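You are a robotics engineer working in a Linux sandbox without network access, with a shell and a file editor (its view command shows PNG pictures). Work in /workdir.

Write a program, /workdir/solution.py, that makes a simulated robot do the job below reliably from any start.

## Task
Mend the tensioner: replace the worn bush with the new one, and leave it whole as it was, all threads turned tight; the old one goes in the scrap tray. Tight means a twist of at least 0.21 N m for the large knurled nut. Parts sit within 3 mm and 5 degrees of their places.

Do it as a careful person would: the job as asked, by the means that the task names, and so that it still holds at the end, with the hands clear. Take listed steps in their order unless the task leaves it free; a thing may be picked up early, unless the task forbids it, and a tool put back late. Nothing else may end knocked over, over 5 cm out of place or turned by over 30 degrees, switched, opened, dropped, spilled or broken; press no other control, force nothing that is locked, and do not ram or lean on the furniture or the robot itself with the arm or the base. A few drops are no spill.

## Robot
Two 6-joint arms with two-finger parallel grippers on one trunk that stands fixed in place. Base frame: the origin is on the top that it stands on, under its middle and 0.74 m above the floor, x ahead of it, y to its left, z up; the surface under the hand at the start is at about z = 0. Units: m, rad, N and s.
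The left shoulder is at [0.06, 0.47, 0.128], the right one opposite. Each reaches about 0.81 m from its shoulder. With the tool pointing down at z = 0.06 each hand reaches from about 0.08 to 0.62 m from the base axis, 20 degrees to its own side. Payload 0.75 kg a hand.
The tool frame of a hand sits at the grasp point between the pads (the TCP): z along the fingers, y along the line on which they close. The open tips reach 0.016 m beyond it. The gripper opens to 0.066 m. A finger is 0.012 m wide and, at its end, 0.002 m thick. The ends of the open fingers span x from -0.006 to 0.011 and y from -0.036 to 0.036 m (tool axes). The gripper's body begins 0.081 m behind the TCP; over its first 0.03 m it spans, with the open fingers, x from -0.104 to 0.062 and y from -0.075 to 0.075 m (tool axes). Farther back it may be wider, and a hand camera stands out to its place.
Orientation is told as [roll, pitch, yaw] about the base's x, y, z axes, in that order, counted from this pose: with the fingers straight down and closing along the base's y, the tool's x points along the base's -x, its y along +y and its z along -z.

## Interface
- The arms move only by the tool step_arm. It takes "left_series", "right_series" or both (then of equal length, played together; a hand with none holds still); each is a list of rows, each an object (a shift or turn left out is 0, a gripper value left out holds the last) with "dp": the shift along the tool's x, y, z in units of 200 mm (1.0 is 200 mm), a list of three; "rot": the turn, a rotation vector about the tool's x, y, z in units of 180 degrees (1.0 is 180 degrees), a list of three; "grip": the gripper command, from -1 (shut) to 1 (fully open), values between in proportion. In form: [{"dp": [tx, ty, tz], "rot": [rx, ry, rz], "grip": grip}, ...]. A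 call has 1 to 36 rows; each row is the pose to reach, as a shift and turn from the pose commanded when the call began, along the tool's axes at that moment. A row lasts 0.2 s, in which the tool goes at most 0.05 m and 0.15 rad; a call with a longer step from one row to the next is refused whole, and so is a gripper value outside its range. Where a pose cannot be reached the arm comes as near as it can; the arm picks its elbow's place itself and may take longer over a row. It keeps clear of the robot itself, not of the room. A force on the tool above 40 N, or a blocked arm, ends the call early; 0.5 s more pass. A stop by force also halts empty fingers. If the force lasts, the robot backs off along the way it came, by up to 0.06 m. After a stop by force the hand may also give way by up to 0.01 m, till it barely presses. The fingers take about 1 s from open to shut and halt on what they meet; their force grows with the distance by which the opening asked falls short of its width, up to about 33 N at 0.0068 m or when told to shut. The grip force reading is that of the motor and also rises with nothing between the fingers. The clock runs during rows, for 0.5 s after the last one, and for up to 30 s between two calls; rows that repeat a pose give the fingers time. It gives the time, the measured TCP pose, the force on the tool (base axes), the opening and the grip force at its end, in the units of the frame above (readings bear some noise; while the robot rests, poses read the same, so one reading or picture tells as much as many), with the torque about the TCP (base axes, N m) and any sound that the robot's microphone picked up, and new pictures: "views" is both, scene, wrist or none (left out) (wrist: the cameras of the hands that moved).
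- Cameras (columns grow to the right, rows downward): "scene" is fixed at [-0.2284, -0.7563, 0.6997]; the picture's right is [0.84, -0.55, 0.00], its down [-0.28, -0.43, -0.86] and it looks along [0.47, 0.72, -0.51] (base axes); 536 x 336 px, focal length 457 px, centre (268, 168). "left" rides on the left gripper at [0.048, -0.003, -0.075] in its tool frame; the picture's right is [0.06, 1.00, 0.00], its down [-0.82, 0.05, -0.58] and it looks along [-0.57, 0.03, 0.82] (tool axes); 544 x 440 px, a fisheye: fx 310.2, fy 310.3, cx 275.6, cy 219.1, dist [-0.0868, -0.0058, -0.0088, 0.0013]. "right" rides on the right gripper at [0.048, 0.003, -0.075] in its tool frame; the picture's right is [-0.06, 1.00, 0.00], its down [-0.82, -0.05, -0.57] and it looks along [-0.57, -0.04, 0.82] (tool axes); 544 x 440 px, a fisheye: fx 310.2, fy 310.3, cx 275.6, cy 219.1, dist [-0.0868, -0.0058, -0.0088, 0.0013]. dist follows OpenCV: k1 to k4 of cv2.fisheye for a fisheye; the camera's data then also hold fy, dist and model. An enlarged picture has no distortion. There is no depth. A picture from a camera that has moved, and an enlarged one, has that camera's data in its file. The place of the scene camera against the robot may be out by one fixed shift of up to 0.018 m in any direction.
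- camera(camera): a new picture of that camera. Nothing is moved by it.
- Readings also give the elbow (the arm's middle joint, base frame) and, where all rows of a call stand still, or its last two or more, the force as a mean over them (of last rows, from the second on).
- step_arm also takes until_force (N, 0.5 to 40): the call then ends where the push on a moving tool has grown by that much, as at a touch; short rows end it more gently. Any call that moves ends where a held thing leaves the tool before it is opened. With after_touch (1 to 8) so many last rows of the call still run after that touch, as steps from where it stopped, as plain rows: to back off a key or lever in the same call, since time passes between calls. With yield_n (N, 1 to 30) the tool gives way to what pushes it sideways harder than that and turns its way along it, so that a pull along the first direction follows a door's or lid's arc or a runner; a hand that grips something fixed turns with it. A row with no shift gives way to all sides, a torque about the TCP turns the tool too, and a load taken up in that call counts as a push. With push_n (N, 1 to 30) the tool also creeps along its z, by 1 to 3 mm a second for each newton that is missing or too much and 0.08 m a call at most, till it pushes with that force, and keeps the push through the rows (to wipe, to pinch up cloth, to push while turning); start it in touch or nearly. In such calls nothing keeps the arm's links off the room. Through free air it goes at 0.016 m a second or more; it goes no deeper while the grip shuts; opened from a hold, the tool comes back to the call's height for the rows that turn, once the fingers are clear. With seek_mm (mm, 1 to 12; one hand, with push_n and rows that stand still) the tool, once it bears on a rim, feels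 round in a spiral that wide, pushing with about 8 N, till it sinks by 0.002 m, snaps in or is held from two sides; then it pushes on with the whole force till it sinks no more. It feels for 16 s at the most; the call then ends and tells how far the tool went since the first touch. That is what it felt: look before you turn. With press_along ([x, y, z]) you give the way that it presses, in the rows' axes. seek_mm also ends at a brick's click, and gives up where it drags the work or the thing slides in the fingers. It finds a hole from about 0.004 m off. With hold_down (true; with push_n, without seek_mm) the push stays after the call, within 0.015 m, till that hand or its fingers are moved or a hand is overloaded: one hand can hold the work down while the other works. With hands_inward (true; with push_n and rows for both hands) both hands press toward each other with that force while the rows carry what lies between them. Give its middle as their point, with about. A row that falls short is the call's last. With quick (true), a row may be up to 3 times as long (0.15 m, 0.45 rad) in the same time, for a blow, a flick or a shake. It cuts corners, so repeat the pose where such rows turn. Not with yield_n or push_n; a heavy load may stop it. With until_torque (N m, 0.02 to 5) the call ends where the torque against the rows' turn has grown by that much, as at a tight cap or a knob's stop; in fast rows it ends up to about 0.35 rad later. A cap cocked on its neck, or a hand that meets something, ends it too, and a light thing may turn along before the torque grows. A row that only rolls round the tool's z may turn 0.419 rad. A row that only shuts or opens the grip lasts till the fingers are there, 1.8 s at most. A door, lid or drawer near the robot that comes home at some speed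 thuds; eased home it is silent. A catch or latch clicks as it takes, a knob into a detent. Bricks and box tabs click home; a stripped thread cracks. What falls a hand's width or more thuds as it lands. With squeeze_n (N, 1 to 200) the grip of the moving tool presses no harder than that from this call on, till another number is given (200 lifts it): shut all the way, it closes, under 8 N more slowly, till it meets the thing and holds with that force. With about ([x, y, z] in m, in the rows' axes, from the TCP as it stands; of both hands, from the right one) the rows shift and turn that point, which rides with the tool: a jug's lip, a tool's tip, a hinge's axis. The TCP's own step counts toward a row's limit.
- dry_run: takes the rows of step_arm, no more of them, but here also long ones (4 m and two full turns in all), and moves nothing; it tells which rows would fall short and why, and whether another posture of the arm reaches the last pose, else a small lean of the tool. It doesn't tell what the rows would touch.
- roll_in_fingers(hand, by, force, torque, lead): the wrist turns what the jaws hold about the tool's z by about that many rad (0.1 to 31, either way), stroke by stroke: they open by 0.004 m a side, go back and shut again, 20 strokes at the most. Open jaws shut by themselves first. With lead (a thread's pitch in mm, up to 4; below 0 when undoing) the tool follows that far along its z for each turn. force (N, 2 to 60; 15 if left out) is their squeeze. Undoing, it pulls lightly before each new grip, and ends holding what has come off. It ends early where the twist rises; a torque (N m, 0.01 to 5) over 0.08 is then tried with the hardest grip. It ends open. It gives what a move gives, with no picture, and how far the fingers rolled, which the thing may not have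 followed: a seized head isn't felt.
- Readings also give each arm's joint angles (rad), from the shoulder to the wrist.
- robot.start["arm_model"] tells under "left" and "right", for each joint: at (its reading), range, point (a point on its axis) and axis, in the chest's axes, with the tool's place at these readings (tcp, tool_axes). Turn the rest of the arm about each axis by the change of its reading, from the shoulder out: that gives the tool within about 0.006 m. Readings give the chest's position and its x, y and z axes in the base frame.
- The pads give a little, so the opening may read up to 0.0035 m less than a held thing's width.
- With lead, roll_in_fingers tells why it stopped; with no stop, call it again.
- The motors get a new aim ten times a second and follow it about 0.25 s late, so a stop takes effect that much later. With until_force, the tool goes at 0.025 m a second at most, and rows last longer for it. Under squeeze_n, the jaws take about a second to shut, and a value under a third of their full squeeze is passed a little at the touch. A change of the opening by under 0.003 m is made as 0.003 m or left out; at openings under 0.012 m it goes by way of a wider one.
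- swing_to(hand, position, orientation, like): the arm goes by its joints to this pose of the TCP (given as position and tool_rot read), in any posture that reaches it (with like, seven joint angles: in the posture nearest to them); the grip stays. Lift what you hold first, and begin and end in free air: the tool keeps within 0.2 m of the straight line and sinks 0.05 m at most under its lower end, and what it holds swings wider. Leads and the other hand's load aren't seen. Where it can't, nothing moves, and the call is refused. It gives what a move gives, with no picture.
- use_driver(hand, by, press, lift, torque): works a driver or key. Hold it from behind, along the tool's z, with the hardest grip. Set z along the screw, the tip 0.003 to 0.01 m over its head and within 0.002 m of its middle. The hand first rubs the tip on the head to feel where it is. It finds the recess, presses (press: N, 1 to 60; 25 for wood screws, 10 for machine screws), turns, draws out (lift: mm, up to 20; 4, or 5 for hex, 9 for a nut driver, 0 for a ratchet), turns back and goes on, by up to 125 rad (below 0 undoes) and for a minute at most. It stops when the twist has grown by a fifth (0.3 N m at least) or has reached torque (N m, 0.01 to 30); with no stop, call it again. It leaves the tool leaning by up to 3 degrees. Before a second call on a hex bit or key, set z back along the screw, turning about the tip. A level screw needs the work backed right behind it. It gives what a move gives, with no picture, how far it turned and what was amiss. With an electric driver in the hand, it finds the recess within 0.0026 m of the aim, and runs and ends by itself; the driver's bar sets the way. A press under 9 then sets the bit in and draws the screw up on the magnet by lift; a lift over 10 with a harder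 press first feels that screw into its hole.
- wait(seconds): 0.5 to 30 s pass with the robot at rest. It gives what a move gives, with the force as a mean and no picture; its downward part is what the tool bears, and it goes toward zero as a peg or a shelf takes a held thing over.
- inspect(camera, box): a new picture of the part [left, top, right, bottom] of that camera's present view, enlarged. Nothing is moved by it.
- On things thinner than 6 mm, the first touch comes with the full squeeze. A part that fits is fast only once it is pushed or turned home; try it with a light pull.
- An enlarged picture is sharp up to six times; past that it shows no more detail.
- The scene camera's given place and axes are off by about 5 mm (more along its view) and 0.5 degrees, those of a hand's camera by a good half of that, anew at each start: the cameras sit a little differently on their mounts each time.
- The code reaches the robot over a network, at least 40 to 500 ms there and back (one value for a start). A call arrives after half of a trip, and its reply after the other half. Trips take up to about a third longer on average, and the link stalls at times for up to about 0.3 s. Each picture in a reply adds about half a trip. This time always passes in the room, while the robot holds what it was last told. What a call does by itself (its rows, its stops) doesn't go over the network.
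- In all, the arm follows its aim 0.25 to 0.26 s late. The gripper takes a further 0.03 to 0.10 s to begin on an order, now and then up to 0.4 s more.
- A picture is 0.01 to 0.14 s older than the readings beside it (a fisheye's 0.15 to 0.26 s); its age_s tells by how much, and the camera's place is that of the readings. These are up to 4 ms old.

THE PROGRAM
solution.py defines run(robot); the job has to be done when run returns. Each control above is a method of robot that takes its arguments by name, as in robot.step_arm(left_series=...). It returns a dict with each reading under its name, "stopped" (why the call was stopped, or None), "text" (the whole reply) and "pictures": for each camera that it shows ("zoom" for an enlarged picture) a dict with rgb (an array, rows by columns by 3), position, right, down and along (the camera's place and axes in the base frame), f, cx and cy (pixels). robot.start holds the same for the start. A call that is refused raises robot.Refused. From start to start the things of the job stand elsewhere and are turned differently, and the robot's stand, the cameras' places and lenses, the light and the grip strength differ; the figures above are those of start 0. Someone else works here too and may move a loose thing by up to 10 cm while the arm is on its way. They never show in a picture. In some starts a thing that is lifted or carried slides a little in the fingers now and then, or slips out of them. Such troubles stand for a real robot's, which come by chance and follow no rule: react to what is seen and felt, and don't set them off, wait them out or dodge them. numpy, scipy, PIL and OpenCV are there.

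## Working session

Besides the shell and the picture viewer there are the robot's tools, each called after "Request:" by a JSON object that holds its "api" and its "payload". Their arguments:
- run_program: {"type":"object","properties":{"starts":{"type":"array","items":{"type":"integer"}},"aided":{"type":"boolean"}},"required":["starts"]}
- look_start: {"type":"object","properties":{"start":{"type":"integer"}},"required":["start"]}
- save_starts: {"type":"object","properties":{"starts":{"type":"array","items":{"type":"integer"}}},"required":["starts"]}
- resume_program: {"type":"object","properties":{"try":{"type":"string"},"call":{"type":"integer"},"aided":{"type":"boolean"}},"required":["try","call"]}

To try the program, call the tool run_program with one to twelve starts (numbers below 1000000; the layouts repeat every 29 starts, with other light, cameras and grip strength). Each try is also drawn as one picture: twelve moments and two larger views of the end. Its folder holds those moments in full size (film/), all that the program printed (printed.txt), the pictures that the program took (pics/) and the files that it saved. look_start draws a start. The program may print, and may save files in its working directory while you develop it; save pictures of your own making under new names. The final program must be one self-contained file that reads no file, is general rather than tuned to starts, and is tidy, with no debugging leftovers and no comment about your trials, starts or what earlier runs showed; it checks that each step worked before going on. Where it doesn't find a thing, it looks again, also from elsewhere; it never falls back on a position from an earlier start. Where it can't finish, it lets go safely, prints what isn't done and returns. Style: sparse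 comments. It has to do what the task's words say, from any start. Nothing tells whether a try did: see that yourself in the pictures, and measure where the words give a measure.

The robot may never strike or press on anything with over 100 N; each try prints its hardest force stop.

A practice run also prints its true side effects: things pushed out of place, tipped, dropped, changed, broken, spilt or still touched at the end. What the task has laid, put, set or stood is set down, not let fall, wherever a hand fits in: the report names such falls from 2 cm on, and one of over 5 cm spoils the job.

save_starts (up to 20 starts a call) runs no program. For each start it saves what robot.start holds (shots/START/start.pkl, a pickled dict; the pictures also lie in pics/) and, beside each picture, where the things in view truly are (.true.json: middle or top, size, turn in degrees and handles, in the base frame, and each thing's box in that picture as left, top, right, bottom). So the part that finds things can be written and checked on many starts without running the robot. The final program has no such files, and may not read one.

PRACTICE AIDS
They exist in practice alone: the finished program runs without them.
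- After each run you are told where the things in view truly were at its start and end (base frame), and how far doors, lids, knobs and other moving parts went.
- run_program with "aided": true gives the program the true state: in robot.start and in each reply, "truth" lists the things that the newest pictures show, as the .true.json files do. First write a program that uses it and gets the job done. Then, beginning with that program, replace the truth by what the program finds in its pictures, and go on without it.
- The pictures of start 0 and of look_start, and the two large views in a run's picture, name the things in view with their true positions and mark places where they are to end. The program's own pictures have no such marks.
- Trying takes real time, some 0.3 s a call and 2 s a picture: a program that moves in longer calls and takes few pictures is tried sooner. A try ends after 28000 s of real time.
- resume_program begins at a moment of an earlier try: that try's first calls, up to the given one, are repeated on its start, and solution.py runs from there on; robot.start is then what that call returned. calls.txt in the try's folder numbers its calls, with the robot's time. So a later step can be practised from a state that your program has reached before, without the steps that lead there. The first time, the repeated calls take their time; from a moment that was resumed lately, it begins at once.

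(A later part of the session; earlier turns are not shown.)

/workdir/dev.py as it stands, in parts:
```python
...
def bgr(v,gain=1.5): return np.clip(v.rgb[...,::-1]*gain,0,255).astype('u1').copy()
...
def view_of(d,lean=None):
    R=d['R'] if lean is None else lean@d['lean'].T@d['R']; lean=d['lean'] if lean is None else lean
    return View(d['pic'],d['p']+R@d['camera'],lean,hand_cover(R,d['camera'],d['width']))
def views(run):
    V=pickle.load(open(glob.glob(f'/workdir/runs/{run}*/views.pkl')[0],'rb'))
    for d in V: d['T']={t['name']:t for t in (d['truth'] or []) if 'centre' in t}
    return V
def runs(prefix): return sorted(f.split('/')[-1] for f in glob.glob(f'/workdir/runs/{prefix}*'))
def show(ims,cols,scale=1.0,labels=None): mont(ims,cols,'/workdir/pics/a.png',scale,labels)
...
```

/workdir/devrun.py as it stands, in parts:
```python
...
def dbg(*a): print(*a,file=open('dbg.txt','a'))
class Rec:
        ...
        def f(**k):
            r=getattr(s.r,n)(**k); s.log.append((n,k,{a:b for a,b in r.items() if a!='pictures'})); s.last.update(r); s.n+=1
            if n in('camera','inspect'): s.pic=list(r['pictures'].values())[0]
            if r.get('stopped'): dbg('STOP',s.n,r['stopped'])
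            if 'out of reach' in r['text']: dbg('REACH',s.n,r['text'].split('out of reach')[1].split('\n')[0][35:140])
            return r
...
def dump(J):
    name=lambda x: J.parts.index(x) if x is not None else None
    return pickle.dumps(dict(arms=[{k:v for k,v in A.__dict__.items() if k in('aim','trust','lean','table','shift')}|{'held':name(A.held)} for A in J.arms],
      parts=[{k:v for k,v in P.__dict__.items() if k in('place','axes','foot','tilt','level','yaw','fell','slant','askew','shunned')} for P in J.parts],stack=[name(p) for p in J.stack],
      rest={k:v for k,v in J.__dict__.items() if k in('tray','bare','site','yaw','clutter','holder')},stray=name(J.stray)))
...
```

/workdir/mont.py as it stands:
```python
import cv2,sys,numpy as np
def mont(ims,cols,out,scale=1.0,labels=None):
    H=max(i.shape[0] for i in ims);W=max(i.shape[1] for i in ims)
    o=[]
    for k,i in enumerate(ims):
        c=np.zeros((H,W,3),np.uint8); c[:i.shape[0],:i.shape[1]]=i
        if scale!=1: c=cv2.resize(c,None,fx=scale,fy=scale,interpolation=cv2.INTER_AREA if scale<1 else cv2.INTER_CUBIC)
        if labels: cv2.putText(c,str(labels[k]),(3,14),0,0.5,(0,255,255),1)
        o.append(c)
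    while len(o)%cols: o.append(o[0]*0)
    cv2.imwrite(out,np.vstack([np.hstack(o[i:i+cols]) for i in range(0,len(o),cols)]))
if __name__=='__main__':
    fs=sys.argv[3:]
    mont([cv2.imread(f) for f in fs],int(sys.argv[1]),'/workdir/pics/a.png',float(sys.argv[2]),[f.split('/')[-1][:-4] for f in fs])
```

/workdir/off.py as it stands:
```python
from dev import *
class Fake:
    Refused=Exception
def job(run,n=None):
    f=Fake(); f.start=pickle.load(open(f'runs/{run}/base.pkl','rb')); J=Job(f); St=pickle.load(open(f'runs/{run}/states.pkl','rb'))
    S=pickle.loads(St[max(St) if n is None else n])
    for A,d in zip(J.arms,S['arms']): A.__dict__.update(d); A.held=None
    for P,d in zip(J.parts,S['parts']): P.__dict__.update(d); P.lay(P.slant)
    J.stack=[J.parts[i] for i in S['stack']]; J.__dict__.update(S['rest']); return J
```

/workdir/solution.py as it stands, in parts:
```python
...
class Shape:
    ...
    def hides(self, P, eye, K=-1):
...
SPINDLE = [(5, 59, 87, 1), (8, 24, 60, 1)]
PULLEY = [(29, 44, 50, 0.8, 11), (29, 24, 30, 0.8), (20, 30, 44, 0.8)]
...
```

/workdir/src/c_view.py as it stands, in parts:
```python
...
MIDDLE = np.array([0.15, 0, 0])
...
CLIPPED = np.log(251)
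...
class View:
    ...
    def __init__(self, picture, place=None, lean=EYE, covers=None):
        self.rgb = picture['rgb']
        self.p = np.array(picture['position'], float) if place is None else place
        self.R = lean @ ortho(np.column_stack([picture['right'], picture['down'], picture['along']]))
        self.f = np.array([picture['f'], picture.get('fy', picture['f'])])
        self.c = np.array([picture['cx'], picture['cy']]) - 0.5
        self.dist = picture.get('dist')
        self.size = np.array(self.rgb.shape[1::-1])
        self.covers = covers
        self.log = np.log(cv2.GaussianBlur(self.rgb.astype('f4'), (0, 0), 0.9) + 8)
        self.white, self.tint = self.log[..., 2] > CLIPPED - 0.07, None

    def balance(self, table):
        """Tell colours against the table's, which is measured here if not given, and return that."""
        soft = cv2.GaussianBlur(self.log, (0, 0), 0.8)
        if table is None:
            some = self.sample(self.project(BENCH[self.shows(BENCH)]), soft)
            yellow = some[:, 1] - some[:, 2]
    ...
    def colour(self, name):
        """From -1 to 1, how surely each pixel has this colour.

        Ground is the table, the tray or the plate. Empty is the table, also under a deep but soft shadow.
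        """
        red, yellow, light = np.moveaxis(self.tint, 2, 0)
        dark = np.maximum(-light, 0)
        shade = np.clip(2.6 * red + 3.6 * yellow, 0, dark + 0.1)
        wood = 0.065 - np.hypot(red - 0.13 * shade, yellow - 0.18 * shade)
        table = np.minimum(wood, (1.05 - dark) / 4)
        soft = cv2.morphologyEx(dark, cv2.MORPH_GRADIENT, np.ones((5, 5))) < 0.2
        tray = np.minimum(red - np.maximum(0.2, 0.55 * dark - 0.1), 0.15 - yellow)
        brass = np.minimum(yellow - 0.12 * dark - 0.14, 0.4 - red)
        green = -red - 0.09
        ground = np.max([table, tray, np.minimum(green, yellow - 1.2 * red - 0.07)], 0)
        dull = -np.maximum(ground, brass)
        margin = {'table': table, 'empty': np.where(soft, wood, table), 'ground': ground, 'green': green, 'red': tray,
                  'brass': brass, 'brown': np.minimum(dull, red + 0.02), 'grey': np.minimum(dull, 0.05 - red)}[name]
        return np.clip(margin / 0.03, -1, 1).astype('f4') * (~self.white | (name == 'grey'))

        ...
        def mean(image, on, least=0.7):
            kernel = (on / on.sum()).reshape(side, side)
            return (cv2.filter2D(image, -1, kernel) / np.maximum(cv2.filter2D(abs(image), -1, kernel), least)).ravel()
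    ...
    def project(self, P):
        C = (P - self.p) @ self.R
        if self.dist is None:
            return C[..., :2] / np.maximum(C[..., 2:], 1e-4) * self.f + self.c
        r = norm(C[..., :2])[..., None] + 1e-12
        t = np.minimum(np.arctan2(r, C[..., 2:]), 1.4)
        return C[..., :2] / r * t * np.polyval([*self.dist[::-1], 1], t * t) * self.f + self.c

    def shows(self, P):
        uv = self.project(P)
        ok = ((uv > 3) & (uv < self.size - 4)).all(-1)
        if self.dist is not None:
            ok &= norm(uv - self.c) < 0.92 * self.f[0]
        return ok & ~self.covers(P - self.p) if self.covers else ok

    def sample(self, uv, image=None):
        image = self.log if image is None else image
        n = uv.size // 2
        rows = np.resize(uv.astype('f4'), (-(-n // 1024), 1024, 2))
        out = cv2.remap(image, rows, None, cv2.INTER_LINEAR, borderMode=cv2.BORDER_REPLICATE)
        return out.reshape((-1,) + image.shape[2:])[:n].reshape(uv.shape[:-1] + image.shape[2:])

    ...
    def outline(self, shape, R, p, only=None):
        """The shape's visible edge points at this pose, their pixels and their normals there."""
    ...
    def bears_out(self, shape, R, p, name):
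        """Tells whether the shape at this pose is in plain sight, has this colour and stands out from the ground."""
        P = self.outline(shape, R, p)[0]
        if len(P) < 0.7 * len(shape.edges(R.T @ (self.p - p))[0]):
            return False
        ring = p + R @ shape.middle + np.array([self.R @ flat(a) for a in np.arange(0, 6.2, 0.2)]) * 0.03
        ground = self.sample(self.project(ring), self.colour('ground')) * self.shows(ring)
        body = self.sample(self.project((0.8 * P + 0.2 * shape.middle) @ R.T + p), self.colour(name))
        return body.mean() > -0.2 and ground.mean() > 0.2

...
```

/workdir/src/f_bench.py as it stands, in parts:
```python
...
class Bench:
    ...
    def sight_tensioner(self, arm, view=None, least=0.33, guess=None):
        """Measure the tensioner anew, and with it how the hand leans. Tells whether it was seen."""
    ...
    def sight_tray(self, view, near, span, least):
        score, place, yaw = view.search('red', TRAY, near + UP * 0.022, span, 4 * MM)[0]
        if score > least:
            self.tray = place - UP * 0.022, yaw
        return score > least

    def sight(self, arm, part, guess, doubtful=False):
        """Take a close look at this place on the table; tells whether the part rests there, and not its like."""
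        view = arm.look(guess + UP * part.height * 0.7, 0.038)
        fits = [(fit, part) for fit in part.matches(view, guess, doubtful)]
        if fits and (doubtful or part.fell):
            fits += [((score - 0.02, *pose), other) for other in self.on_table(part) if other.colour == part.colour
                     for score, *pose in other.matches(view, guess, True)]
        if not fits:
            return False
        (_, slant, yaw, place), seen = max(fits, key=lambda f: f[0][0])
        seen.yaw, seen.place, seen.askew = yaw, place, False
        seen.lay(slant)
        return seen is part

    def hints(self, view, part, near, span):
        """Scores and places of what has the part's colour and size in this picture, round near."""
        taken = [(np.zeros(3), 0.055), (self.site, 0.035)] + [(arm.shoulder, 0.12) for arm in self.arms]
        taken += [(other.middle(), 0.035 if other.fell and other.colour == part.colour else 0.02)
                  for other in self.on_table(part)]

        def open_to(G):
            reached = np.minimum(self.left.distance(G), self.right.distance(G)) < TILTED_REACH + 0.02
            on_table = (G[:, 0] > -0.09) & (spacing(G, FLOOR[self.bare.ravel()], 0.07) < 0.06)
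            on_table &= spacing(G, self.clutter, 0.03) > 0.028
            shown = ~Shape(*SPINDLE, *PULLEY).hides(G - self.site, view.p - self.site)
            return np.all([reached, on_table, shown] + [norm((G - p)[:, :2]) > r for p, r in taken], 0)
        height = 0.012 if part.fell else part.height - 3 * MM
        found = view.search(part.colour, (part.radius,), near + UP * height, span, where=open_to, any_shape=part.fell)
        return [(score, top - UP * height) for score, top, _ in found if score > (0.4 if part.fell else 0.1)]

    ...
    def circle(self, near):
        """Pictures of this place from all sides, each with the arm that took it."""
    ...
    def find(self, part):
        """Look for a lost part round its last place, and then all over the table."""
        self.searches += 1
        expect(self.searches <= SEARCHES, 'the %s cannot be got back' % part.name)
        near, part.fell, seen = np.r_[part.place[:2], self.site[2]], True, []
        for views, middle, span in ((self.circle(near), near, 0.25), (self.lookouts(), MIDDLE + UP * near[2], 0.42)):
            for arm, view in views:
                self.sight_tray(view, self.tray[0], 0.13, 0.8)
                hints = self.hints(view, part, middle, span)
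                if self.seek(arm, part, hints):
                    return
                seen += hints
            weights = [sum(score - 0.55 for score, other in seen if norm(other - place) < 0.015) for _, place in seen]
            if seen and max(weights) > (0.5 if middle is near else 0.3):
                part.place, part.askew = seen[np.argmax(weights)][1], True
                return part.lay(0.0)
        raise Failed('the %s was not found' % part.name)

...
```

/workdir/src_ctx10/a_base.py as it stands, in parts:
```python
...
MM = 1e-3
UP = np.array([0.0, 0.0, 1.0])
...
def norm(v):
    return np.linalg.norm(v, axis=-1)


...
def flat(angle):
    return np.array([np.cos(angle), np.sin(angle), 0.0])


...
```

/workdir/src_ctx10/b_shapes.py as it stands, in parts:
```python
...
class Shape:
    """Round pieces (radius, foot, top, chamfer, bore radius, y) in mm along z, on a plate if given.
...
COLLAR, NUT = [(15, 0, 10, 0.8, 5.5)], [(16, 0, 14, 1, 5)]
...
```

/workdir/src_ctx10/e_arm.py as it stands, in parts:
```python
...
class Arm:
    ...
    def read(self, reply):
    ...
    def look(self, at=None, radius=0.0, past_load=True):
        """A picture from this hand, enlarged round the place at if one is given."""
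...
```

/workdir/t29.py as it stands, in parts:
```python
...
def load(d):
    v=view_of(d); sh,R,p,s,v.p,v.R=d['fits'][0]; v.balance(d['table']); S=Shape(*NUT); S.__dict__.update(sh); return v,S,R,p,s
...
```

```bash
cd /workdir && sed -n '322,$p' runs/063_start3047/dbg.txt | grep -v '   P v' | grep -v '^    s' | grep -v 'tray\|goto True\|   T v' | cut -c1-135 | head -90
```

```text
 close nut True l #425 t516 p[196.  200.2  19.9] w31.1 F[-0.8 -1.1  4.9] T[ 0.08 -0.02  0.01]
  held [-0.52  0.22 16.43] [-0.11 -0.49 -0.  ] []
STOP 429 stopped in row 18 (left hand): the held thing left the tool; the commanded pose is now the measured one
## FAILED 429 the nut slipped out of the fingers
  feel 101 -> 70.1
  feel 50 -> 50.5
 gauge nut 55.6
  hints v71 [('0.64', array([410., 205.]))]
  sight v72 nut False [410.37 205.15   3.71]  slant 0 yaw -64 0.34
  hints v73 [('0.41', array([384., 217.]))]
  sight v74 nut False [384.37 217.15   3.71]  slant 0 yaw -64 0.17
  hints v75 [('0.51', array([420., -25.])), ('0.48', array([422.,  17.])), ('0.40', array([288.,  79.]))]
  sight v76 nut False [420.37 -24.85   3.71]  slant 0 yaw -64 0.41
  sight v77 nut False [422.37  17.15   3.71]  slant 0 yaw -64 0.19
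  sight v78 nut False [288.37  79.15   3.71]  slant 0 yaw -64 0.21
  hints v79 [('0.47', array([218.,  81.])), ('0.40', array([288.,  79.]))]
  sight v80 nut False [218.37  81.15   3.71]  slant 0 yaw -64 0.17
  sight v81 nut False [288.37  79.15   3.71]  slant 0 yaw -64 0.19
  hints v82 [('0.55', array([34., 43.])), ('0.48', array([402., 115.])), ('0.44', array([260., 131.]))]
  sight v83 nut False [34.37 43.15  3.71]  slant 0 yaw -64 0.08
  sight v84 nut False [402.37 115.15   3.71]  slant 0 yaw -64 0.19
  sight v85 nut False [260.37 131.15   3.71]  slant 0 yaw -64 0.19
  hints v86 [('0.55', array([246., 148.])), ('0.52', array([416., -14.])), ('0.40', array([248.,  40.]))]
  sight v87 nut False [245.6  147.6    3.71]  slant 0 yaw -64 0.49
  sight v88 nut False [415.6  -14.4    3.71]  slant 0 yaw -64 0.17
  sight v89 nut False [247.6   39.6    3.71]  slant 0 yaw -64 0.17
  hints v90 [('0.58', array([414., -82.])), ('0.56', array([ 424., -194.])), ('0.50', array([258., 162.]))]
  sight v91 nut False [413.6  -82.4    3.71]  slant 0 yaw -64 0.17
  sight v92 nut True [ 423.6  -194.4     3.71] [ 2.79 -6.15  0.28] slant 90 yaw -81 0.55
## found nut [ 426.39 -200.55    3.99] 90.0 
  sweep 5.4
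  hints v93 [('0.59', array([ 428., -193.])), ('0.44', array([ 412., -175.]))]
  hints v94 [('0.66', array([ 434., -193.])), ('0.53', array([ 414., -167.])), ('0.49', array([ 410., -191.]))]
  hints v95 [('0.56', array([ 465., -198.])), ('0.46', array([ 505., -198.]))]
  sight v96 nut False [ 465.19 -197.75    3.71]  slant 0 yaw -81 0.23
  sight v97 nut False [ 505.19 -197.75    3.71]  slant 0 yaw -81 0.14
  hints v98 [('0.65', array([ 615., -180.])), ('0.63', array([421.,  34.])), ('0.53', array([431., -26.]))]
  sight v99 nut False [ 615.19 -179.75    3.71]  slant 0 yaw -81 0.15
  sight v100 nut False [421.19  34.25   3.71]  slant 0 yaw -81 0.25
  sight v101 nut False [431.19 -25.75   3.71]  slant 0 yaw -81 0.48
  hints v102 [('0.52', array([250., 146.])), ('0.44', array([248.,  46.])), ('0.44', array([290.,  60.]))]
  sight v103 nut False [249.6  145.6    3.71]  slant 0 yaw -81 0.23
  sight v104 nut False [247.6   45.6    3.71]  slant 0 yaw -81 0.20
  sight v105 nut False [289.6   59.6    3.71]  slant 0 yaw -81 0.14
  hints v106 [('0.55', array([456., 258.])), ('0.55', array([ 468., -198.])), ('0.53', array([ 510., -202.]))]
  sight v107 nut False [455.6  257.6    3.71]  slant 0 yaw -81 0.20
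  sight v108 nut False [ 467.6  -198.4     3.71]  slant 0 yaw -81 0.37
  sight v109 nut False [ 509.6  -202.4     3.71]  slant 0 yaw -81 0.44
  hints v110 [('0.63', array([ 472., -198.])), ('0.58', array([ 502., -228.])), ('0.41', array([298.,  96.]))]
  sight v111 nut False [ 471.6  -198.4     3.71]  slant 0 yaw -81 0.21
  sight v112 nut False [ 501.6  -228.4     3.71]  slant 0 yaw -81 0.17
  sight v113 nut False [297.6   95.6    3.71]  slant 0 yaw -81 0.47
  hints v114 [('0.62', array([226., 164.])), ('0.62', array([ 468., -198.])), ('0.53', array([216., 142.]))]
  sight v115 nut False [225.6  163.6    3.71]  slant 0 yaw -81 0.28
  sight v116 nut True [ 467.6  -198.4     3.71] [7.66 4.48 0.15] slant 90 yaw -82 0.53
## found nut [ 475.26 -193.92    3.85] 90.0 
## dislodged nut [ 475.26 -193.92    3.85] 90.0 
## no pick nut
## stand_up nut [ 475.26 -193.92    3.85] 90.0 -82
  hints v117 [('0.63', array([ 473., -198.])), ('0.49', array([ 503., -204.]))]
  hints v118 [('0.62', array([ 474., -199.])), ('0.51', array([ 502., -201.]))]
  hints v119 [('0.59', array([ 512., -199.])), ('0.52', array([ 566., -177.])), ('0.51', array([ 550., -199.]))]
  sight v120 nut False [ 512.06 -199.12    3.71]  slant 0 yaw -82 0.35
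  sight v121 nut False [ 566.06 -177.12    3.71]  slant 0 yaw -82 0.48
  sight v122 nut False [ 550.06 -199.12    3.71]  slant 0 yaw -82 0.38
  hints v123 [('0.52', array([ 512., -199.]))]
  sight v124 nut False [ 512.06 -199.12    3.71]  slant 0 yaw -82 0.41
  hints v125 [('0.55', array([246., 146.])), ('0.44', array([408., 196.])), ('0.42', array([252.,  36.]))]
  sight v126 nut False [245.6  145.6    3.71]  slant 0 yaw -82 0.18
  sight v127 nut False [407.6  195.6    3.71]  slant 0 yaw -82 0.40
  sight v128 nut False [251.6   35.6    3.71]  slant 0 yaw -82 0.18
  hints v129 [('0.60', array([406., 156.])), ('0.56', array([448., 234.])), ('0.53', array([ 516., -200.]))]
  sight v130 nut False [405.6  155.6    3.71]  slant 0 yaw -82 0.21
  sight v131 nut False [447.6  233.6    3.71]  slant 0 yaw -82 0.19
  sight v132 nut False [ 515.6  -200.4     3.71]  slant 0 yaw -82 0.25
  hints v133 [('0.44', array([256.,  38.]))]
  sight v134 nut False [255.6   37.6    3.71]  slant 0 yaw -82 0.19
  hints v135 [('0.62', array([228., 164.])), ('0.60', array([ 514., -200.])), ('0.52', array([218., 142.]))]
  sight v136 nut False [227.6  163.6    3.71]  slant 0 yaw -82 0.25
  sight v137 nut True [ 513.6  -200.4     3.71] [  5.51 -10.89  -0.82] slant 90 yaw -80 0.63
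## found nut [ 519.11 -211.29    2.89] 90.0 
## dislodged nut [ 519.11 -211.29    2.89] 90.0 
## no pick nut
## stand_up nut [ 519.11 -211.29    2.89] 90.0 -80
  hints v138 [('0.56', array([ 521., -200.]))]
  hints v139 [('0.57', array([ 520., -198.]))]
  hints v140 [('0.52', array([ 534., -194.])), ('0.41', array([ 568., -136.])), ('0.40', array([510.,  20.]))]
  sight v141 nut False [ 533.91 -194.49    3.71]  slant 0 yaw -80 0.21
  sight v142 nut False [ 567.91 -136.49    3.71]  slant 0 yaw -80 0.19
  sight v143 nut False [509.91  19.51   3.71]  slant 0 yaw -80 0.48
```

```bash
cd /workdir && python3 - <<'E'
from dev import *
V=views('063_start3047')
ids=[90,92,93,94,95,116,118,119,137,139]
show([cv2.resize(bgr(view_of(V[i]),1.1),(380,340)) for i in ids],5,0.85,[str(i) for i in ids])
E
grep -n -A12 "hints v94" runs/063_start3047/dbg.txt | cut -c1-130; grep "## " runs/063_start3047/dbg.txt | sed -n '13,60p' | cut -c1-60 | tr '\n' '|'
```

```text
390:  hints v94 [('0.66', array([ 434., -193.])), ('0.53', array([ 414., -167.])), ('0.49', array([ 410., -191.]))]
391- goto True [0.29 2.11 0.2 ] r #503 t622 p[ 436.3 -189.5   63.9] w55.9 F[ 8.3  6.1 -1.9] T[ 0.08 -0.31  0.11]
392-    s-4 f-0 [-0.18 -0.22 -2.42]  [-0.1  0.2  5. ] 0.03
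393-    s-4 f-0 [ 0.17  0.54 -4.02]  [-1.  -0.2  5.7] 0.05
394-    s-4 f-2 [-0.43 -0.19 -8.68]  [0.1 1.3 6.6] 0.04
395-    s-4 f-2 [ -0.97  -0.36 -12.6 ]  [0.  0.6 5.8] 0.02
396-    s-4 f-2 [ -1.    -0.39 -15.85]  [-2.6 -0.4  6.1] 0.03
397-    s-4 f-2 [ -0.88   0.26 -19.89]  [-1.6  0.6  6.6] 0.02
398-    s-4 f-2 [ -0.95   0.43 -24.11]  [-2.  -0.4  6.3] 0.03
399-    s-4 f-2 [ -1.01   0.35 -27.5 ]  [-0.5  0.8  6.8] 0.02
400-    s-4 f-2 [ -1.21   0.3  -30.63]  [-2.4 -0.5  6.4] 0.04
401-    s-4 f-2 [ -1.35   0.38 -34.  ]  [-3.5 -2.   6.4] 0.02
402-    s-4 f-2 [ -1.87   0.03 -37.22]  [-1.   0.3  5.4] -0.01
## found nut [231.6  179.6    3.71] 0.0 askew|## dislodged nut [231.6  179.6    3.71] 0.0 askew|## no pick nut|## stand_up nut [231.6  179.6    3.71] 0.0 -80|## found nut [231.6  181.6    3.71] 0.0 askew|## dislodged nut [231.6  181.6    3.71] 0.0 askew|## found nut [231.6  181.6    3.71] 0.0 askew|## dislodged nut [231.6  181.6    3.71] 0.0 askew|## found nut [229.6  181.6    3.71] 0.0 askew|## dislodged nut [229.6  181.6    3.71] 0.0 askew|## found nut [231.6  181.6    3.71] 0.0 askew|## dislodged nut [231.6  181.6    3.71] 0.0 askew|## found nut [231.6  181.6    3.71] 0.0 askew|## dislodged nut [231.6  181.6    3.71] 0.0 askew|## found nut [231.6  181.6    3.71] 0.0 askew|## dislodged nut [231.6  181.6    3.71] 0.0 askew|## found nut [231.6  181.6    3.71] 0.0 askew|## dislodged nut [231.6  181.6    3.71] 0.0 askew|## found nut [231.6  181.6    3.71] 0.0 askew|## dislodged nut [231.6  181.6    3.71] 0.0 askew|## found nut [231.6  179.6    3.71] 0.0 askew|## dislodged nut [231.6  179.6    3.71] 0.0 askew|## FAILED 1438 the nut cannot be got back|
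```

View /workdir/pics/a.png

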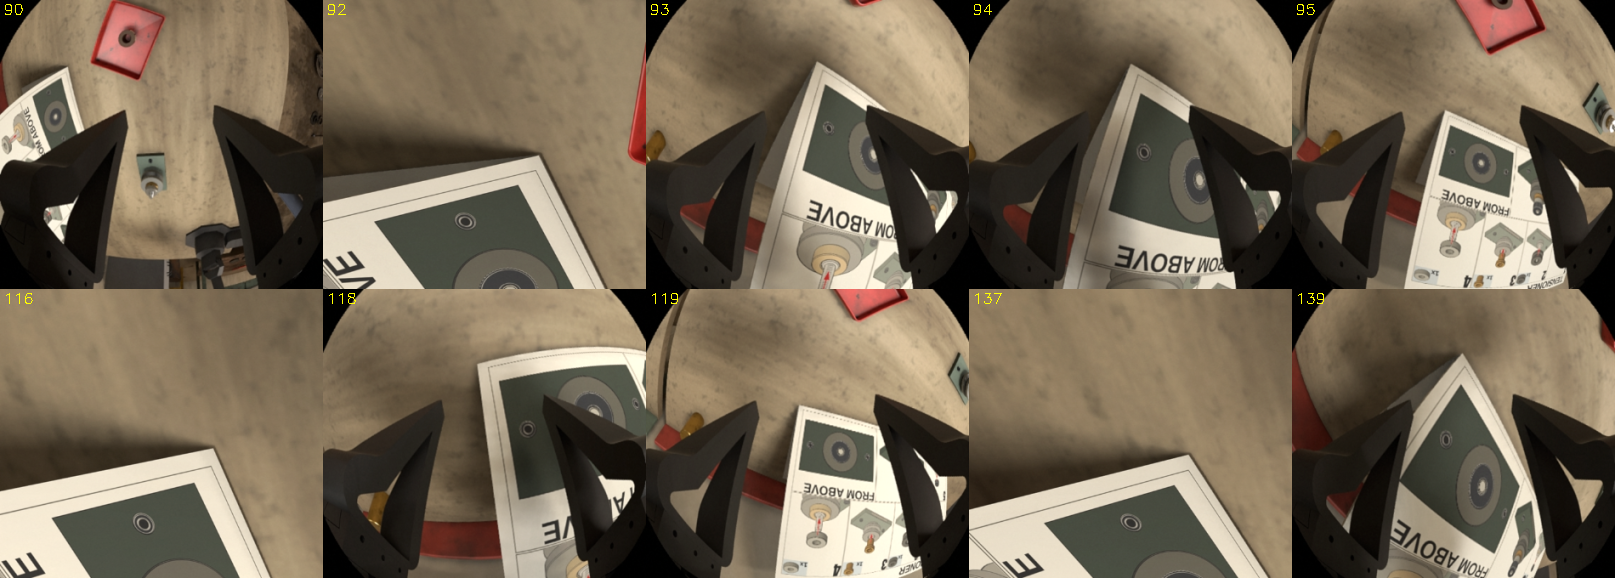

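```bash
cd /workdir; cat > t36.py <<'E'
from off import *
import re
out=[]
for run in sum([runs('%03d'%r) for r in range(43,64)],[]):
    try: txt=open(f'runs/{run}/dbg.txt').read(); V=views(run); St=pickle.load(open(f'runs/{run}/states.pkl','rb'))
    except Exception: continue
    L=txt.split('\n'); S=pickle.loads(St[max(St)])
    for k,l in enumerate(L):
        m=re.match(r'  sight v(\d+) (.+?) True .*slant (\d+)',l)
        if not m or not L[k+1].startswith('## found'): continue
        d=V[int(m[1])]; table=S['arms'][d['side']=='right']['table']
        if table is None or len(table)!=3 or len(d['fits'][0])<6: continue
        v=view_of(d); sh,R,p,s,v.p,v.R=max(d['fits'],key=lambda f:f[3]); v.balance(table); shape=Shape(*NUT); shape.__dict__.update(sh)
        mid=p+R@shape.middle; ring=mid+np.array([v.R@flat(a) for a in np.arange(0,6.2,0.2)])*0.03; ok=v.shows(ring)
        g=lambda im:(v.sample(v.project(ring),im)*ok).mean()
        op=np.maximum(v.colour('empty'),v.colour('red')); P=v.outline(shape,R,p)[0]
        body=v.sample(v.project((0.8*P+0.2*shape.middle)@R.T+p),v.colour({'new bush':'brass','worn bush':'brown'}.get(m[2],'grey'))).mean()
        x=v.sample(v.project(ring),op)[ok]
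        out.append((run,int(m[1]),m[2],int(m[3]),s,norm((mid-S['rest']['site'])[:2]),norm(mid[:2]),g(v.colour('ground')),x.mean() if ok.any() else 0,body))
pickle.dump(out,open('t36.pkl','wb')); print(len(out))
for o in out:
    if o[5]>0.085 and o[6]>0.09 and (o[8]<0.6 or o[9]<0.1): print(o[0][:3]+o[0][-5:],*o[1:4],np.array(o[4:]))
E
python3 t36.py | head -40
```

```text
Traceback (most recent call last):
  File "/workdir/t36.py", line 7, in <module>
    L=txt.split('\n'); S=pickle.loads(St[max(St)])
                                         ~~~^^^^
ValueError: max() iterable argument is empty
```

```bash
cd /workdir && sed -i "s/^    L=txt.split('\\\\n'); S=/    if not St: continue\n    L=txt.split('\\\\n'); S=/" t36.py && python3 t36.py | head -40
```

```text
218
049t2079 66 new bush 78 [0.63 0.09 0.21 0.8  0.55 0.85]
050t2088 146 collar 90 [0.36 0.28 0.35 0.23 0.29 0.85]
050t2088 152 collar 90 [0.54 0.25 0.41 0.2  0.16 1.  ]
050t2088 164 collar 90 [0.51 0.25 0.41 0.18 0.14 1.  ]
050t2091 11 nut 90 [0.56 0.1  0.17 0.91 0.55 0.99]
050t2094 164 nut 90 [0.36 0.3  0.1  0.13 0.2  0.27]
050t2099 92 new bush 180 [0.55 0.09 0.16 0.93 0.55 0.96]
050t2102 18 nut 90 [0.67 0.25 0.49 0.14 0.1  0.72]
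050t2102 92 nut 90 [0.46 0.5  0.34 0.09 0.09 0.93]
050t2108 17 collar 0 [0.58 0.14 0.23 1.   1.   0.07]
050t2109 66 new bush 180 [0.6  0.19 0.46 0.35 0.35 0.68]
051t2126 56 collar 90 [ 0.6   0.33  0.42  0.32 -0.03  1.  ]
051t2140 44 collar 90 [0.66 0.34 0.46 0.44 0.07 1.  ]
051t2140 133 collar 90 [ 0.6   0.33  0.48  0.48 -0.16  1.  ]
051t2140 138 collar 90 [ 0.53  0.25  0.45  0.35 -0.29  1.  ]
060t3022 42 worn bush 78 [0.62 0.13 0.12 0.3  0.43 0.82]
063t3047 92 nut 90 [0.55 0.34 0.47 0.47 0.09 1.  ]
063t3047 116 nut 90 [ 0.53  0.36  0.51  0.44 -0.1   0.62]
063t3047 137 nut 90 [0.63 0.4  0.56 0.61 0.23 0.53]
```

```bash
cd /workdir && python3 - <<'E'
import pickle,numpy as np
np.set_printoptions(precision=2,suppress=True)
out=pickle.load(open('t36.pkl','rb'))
near=[o for o in out if not(o[5]>0.085 and o[6]>0.09)]
print(len(near))
for o in near:
    if o[7]<0.45: print(o[0][:3]+o[0][-5:],*o[1:4],np.array(o[4:]))
E
grep -n "bears_out" src/*.py; grep -n "matches\|doubtful" src/*.py devrun.py | cut -c1-150
```

```text
31
049t2059 171 nut 90 [ 0.37  0.2   0.05 -0.16 -0.16  0.76]
049t2059 220 nut 90 [ 0.41  0.18  0.04 -0.23 -0.23  1.  ]
049t2059 253 nut 90 [ 0.41  0.18  0.04 -0.22 -0.22  1.  ]
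049t2073 40 new bush 78 [0.55 0.27 0.06 0.42 0.42 0.75]
050t2094 19 nut 90 [0.38 0.04 0.18 0.22 0.13 0.56]
050t2094 108 nut 90 [0.38 0.04 0.25 0.17 0.17 0.54]
050t2094 141 nut 90 [0.37 0.07 0.23 0.23 0.17 0.85]
src/c_view.py:127:    def bears_out(self, shape, R, p, name):
src/f_bench.py:56:            if plain and (not doubtful or view.bears_out(shape, R, p, self.colour)):
src/f_bench.py:45:    def matches(self, view, guess, doubtful):
src/f_bench.py:50:            plain = score > (0.53 if doubtful and slant == np.pi / 2 else 0.35)
src/f_bench.py:56:            if plain and (not doubtful or view.bears_out(shape, R, p, self.colour)):
src/f_bench.py:218:    def sight(self, arm, part, guess, doubtful=False):
src/f_bench.py:221:        fits = [(fit, part) for fit in part.matches(view, guess, doubtful)]
src/f_bench.py:222:        if fits and (doubtful or part.fell):
src/f_bench.py:224:                     for score, *pose in other.matches(view, guess, True)]
src/f_bench.py:249:        return any(self.sight(arm, part, place, doubtful=True) for _, place in hints)
src/g_job.py:280:        """Tells whether the top part is on its seat; a doubtful measure is taken again."""
devrun.py:49:trace(Bench,'sight',lambda J,r,A,P,g,doubtful=0: dbg('  sight v%d'%(len(RB.views)-1),P.name,r,g*1e3,(P.place-g)*1e3 if r else '','slant %
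```

```bash
cd /workdir && python3 - <<'E'
def sub(p,old,new):
    s=open(p).read(); assert s.count(old)==1,old; open(p,'w').write(s.replace(old,new))
s=open('src/c_view.py').read()
old=s[s.index("        soft = cv2.morphologyEx(dark"):s.index("        return np.clip(margin / 0.03")]
sub('src/c_view.py',old,"""        empty = np.where(cv2.morphologyEx(dark, cv2.MORPH_GRADIENT, np.ones((5, 5))) < 0.2, wood, table)
        tray = np.minimum(red - np.maximum(0.2, 0.55 * dark - 0.1), 0.15 - yellow)
        brass = np.minimum(yellow - 0.12 * dark - 0.14, 0.4 - red)
        green = -red - 0.09
        plate = np.minimum(green, yellow - 1.2 * red - 0.07)
        ground = np.max([empty, tray, np.where(self.round_plate, plate, -1)], 0)
        dull = -np.max([table, tray, plate, brass], 0)
        margin = {'table': table, 'empty': empty, 'ground': ground, 'green': green, 'red': tray, 'brass': brass,
                  'brown': np.minimum(dull, red + 0.02), 'grey': np.minimum(dull, 0.05 - red)}[name]
""")
sub('src/c_view.py',"""        self.white, self.tint = self.log[..., 2] > CLIPPED - 0.07, None
""","""        self.white, self.tint = self.log[..., 2] > CLIPPED - 0.07, None
        self.round_plate = np.zeros(self.white.shape, 'u1')

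    def mark_plate(self, site):
        rim = self.project(site + 0.095 * np.array([flat(a) for a in np.arange(0, 6.2, 0.4)]))
        cv2.fillPoly(self.round_plate, [np.clip(rim, -3000, 3000).astype('i4')], 1)
""")
sub('src/c_view.py',"ground.mean() > 0.2","ground.mean() > 0.33")
sub('src/f_bench.py',"""        view = arm.look(guess + UP * part.height * 0.7, 0.038)
""","""        view = arm.look(guess + UP * part.height * 0.7, 0.038)
        view.mark_plate(self.site)
""")
sub('src/f_bench.py',"""        height = 0.012 if part.fell else part.height - 3 * MM
""","""        height = 0.012 if part.fell else part.height - 3 * MM
        view.mark_plate(self.site)
""")
E
cat > t37.py <<'E'
from off import *
import re
out=pickle.load(open('t36.pkl','rb')); last=None; rej=[]
for o in out:
    run=o[0]
    if run!=last: V=views(run); St=pickle.load(open(f'runs/{run}/states.pkl','rb')); S=pickle.loads(St[max(St)]); last=run
    d=V[o[1]]; v=view_of(d); sh,R,p,s,v.p,v.R=max(d['fits'],key=lambda f:f[3]); v.balance(S['arms'][d['side']=='right']['table']); shape=Shape(*NUT); shape.__dict__.update(sh)
    v.mark_plate(S['rest']['site'])
    if not v.bears_out(shape,R,p,{'new bush':'brass','worn bush':'brown'}.get(o[2],'grey')): rej.append('%s v%d %s %d'%(run[:3]+run[-5:],*o[1:4]))
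print(rej)
J=job('063_start3047',429); J.nut.fell=True; J.nut.place=None; V=views('063_start3047')
for i in (71,75,82,86,90,98,102,106,110,114,125,129,135):
    d=V[i]; v=view_of(d); v.balance((J.right if d['side']=='right' else J.left).table)
    print(i,d['side'][0],[('%.2f'%s,np.round(p[:2]*1e3)) for s,p in J.hints(v,J.nut,MIDDLE+UP*J.site[2],0.42)])
E
python3 t37.py
```

```text
['049t2059 v107 nut 90', '049t2059 v161 nut 90', '049t2059 v171 nut 90', '049t2059 v186 nut 90', '049t2059 v210 nut 90', '049t2059 v220 nut 90', '049t2059 v239 nut 90', '049t2059 v245 nut 90', '049t2059 v253 nut 90', '050t2088 v146 collar 90', '050t2088 v152 collar 90', '050t2088 v164 collar 90', '050t2094 v19 nut 90', '050t2094 v108 nut 90', '050t2094 v141 nut 90', '050t2094 v164 nut 90', '050t2102 v18 nut 90', '050t2102 v92 nut 90', '051t2126 v56 collar 90', '051t2140 v44 collar 90', '051t2140 v133 collar 90', '051t2140 v138 collar 90', '060t3022 v42 worn bush 78', '063t3047 v92 nut 90', '063t3047 v116 nut 90', '063t3047 v137 nut 90']
71 l [('0.64', array([412., 206.])), ('0.47', array([504., 226.])), ('0.41', array([220.,  78.]))]
75 l [('0.41', array([226., 106.])), ('0.40', array([288.,  74.]))]
82 l [('0.53', array([34., 44.])), ('0.49', array([-62.,  38.])), ('0.48', array([402., 110.]))]
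86 l [('0.55', array([246., 148.])), ('0.41', array([248.,  40.]))]
90 r [('0.50', array([260., 162.])), ('0.46', array([290., 104.])), ('0.46', array([ 412., -212.]))]
98 r [('0.87', array([172., 200.])), ('0.63', array([160., 146.])), ('0.59', array([222., 182.]))]
102 l [('0.52', array([250., 148.])), ('0.44', array([248.,  46.])), ('0.44', array([290.,  60.]))]
106 r [('0.55', array([456., 258.])), ('0.49', array([258., 162.])), ('0.47', array([394., 134.]))]
110 l [('0.41', array([298.,  96.])), ('0.40', array([252.,  42.]))]
114 r [('0.62', array([226., 164.])), ('0.57', array([220., 140.])), ('0.46', array([200., 120.]))]
125 l [('0.55', array([248., 146.])), ('0.44', array([408., 196.])), ('0.43', array([250.,  36.]))]
129 r [('0.59', array([408., 158.])), ('0.56', array([450., 236.])), ('0.50', array([260., 162.]))]
135 r [('0.62', array([228., 164.])), ('0.53', array([220., 140.])), ('0.47', array([ 30., -46.]))]
```

```bash
cd /workdir && python3 - <<'E'
def sub(p,old,new):
    s=open(p).read(); assert s.count(old)==1,old; open(p,'w').write(s.replace(old,new))
sub('src/f_bench.py',"""            for arm, view in views:
                self.sight_tray(""","""            for arm, view in views:
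                if arm is self.right:
                    self.sight_tensioner(arm, view, 0.42)
                self.sight_tray(""")
from dev import *
V=views('063_start3047'); ims=[]
for i,P in ((98,[(.172,.2,.015)]),(71,[(.412,.206,.015)]),(114,[(.226,.164,.015)])):
    v=view_of(V[i]); im=bgr(v,1.1); cv2.circle(im,tuple(v.project(np.array(P[0])).astype(int).tolist()),16,(0,255,0),1); ims.append(im)
show(ims,3,0.9,['98','71','114'])
E
cat exp_drop.py | head -30; ./mk.sh exp_drop.py
```

```text
_send=Arm.send; DROPS={}
RNG=np.random.default_rng()
def send(A,aims):
    P=A.held; J=RB.job
    if P and P not in J.stack and len(aims)>=4 and A.p[2]>0.1 and DROPS.get(P.name,0)<1 and norm(A.fk(aims[-1])[0][:2]-A.p[:2])>0.05 and RNG.random()<0.5:
        DROPS[P.name]=DROPS.get(P.name,0)+1; k=RNG.integers(0,min(len(aims),36)-1); aims=aims[:k+2]
        p0,R0,_=A.fk(A.aim)
        rows=[{'dp':(R0.T@A.lean@(p-p0)/0.2).tolist(),'rot':(turn_of(R0.T@R)/np.pi).tolist()} for p,R,_ in map(A.fk,aims)]
        rows[k]['grip']=0.25; A.held=None; A.play(rows,aims[-1]); A.held=P
        dbg('## DROP',P.name,'at',(A.p+A.R@P.foot-J.site)[:2]*1e3); A.grip(0)
    return _send(A,aims)
Arm.send=send
import traceback
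def run(robot):
  global Job
  J=begin(robot); Job=lambda r: J
  try: _run(RB)
  except Exception as e: dbg(traceback.format_exc()); print(repr(e))
  finally: dbg('===== end',RB.n,RB.last['time_s']); RB.save()
```

View /workdir/pics/a.png

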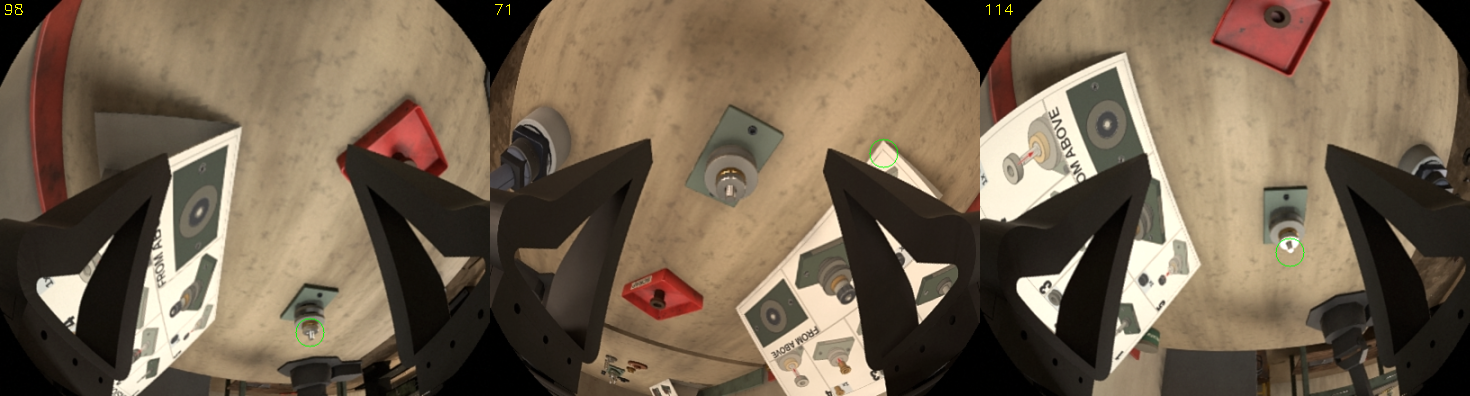

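```bash
cd /workdir && python3 - <<'E'
def sub(p,old,new):
    s=open(p).read(); assert s.count(old)==1,old; open(p,'w').write(s.replace(old,new))
sub('src/f_bench.py',"~Shape(*SPINDLE, *PULLEY).hides(","~Shape(*PULLEY, (20, 50, 87, 0)).hides(")
E
./mk.sh exp_drop.py; python3 -c "import ast;ast.parse(open('solution.py').read())"; awk 'length>120' src/*.py
```

```text
(no output)
```

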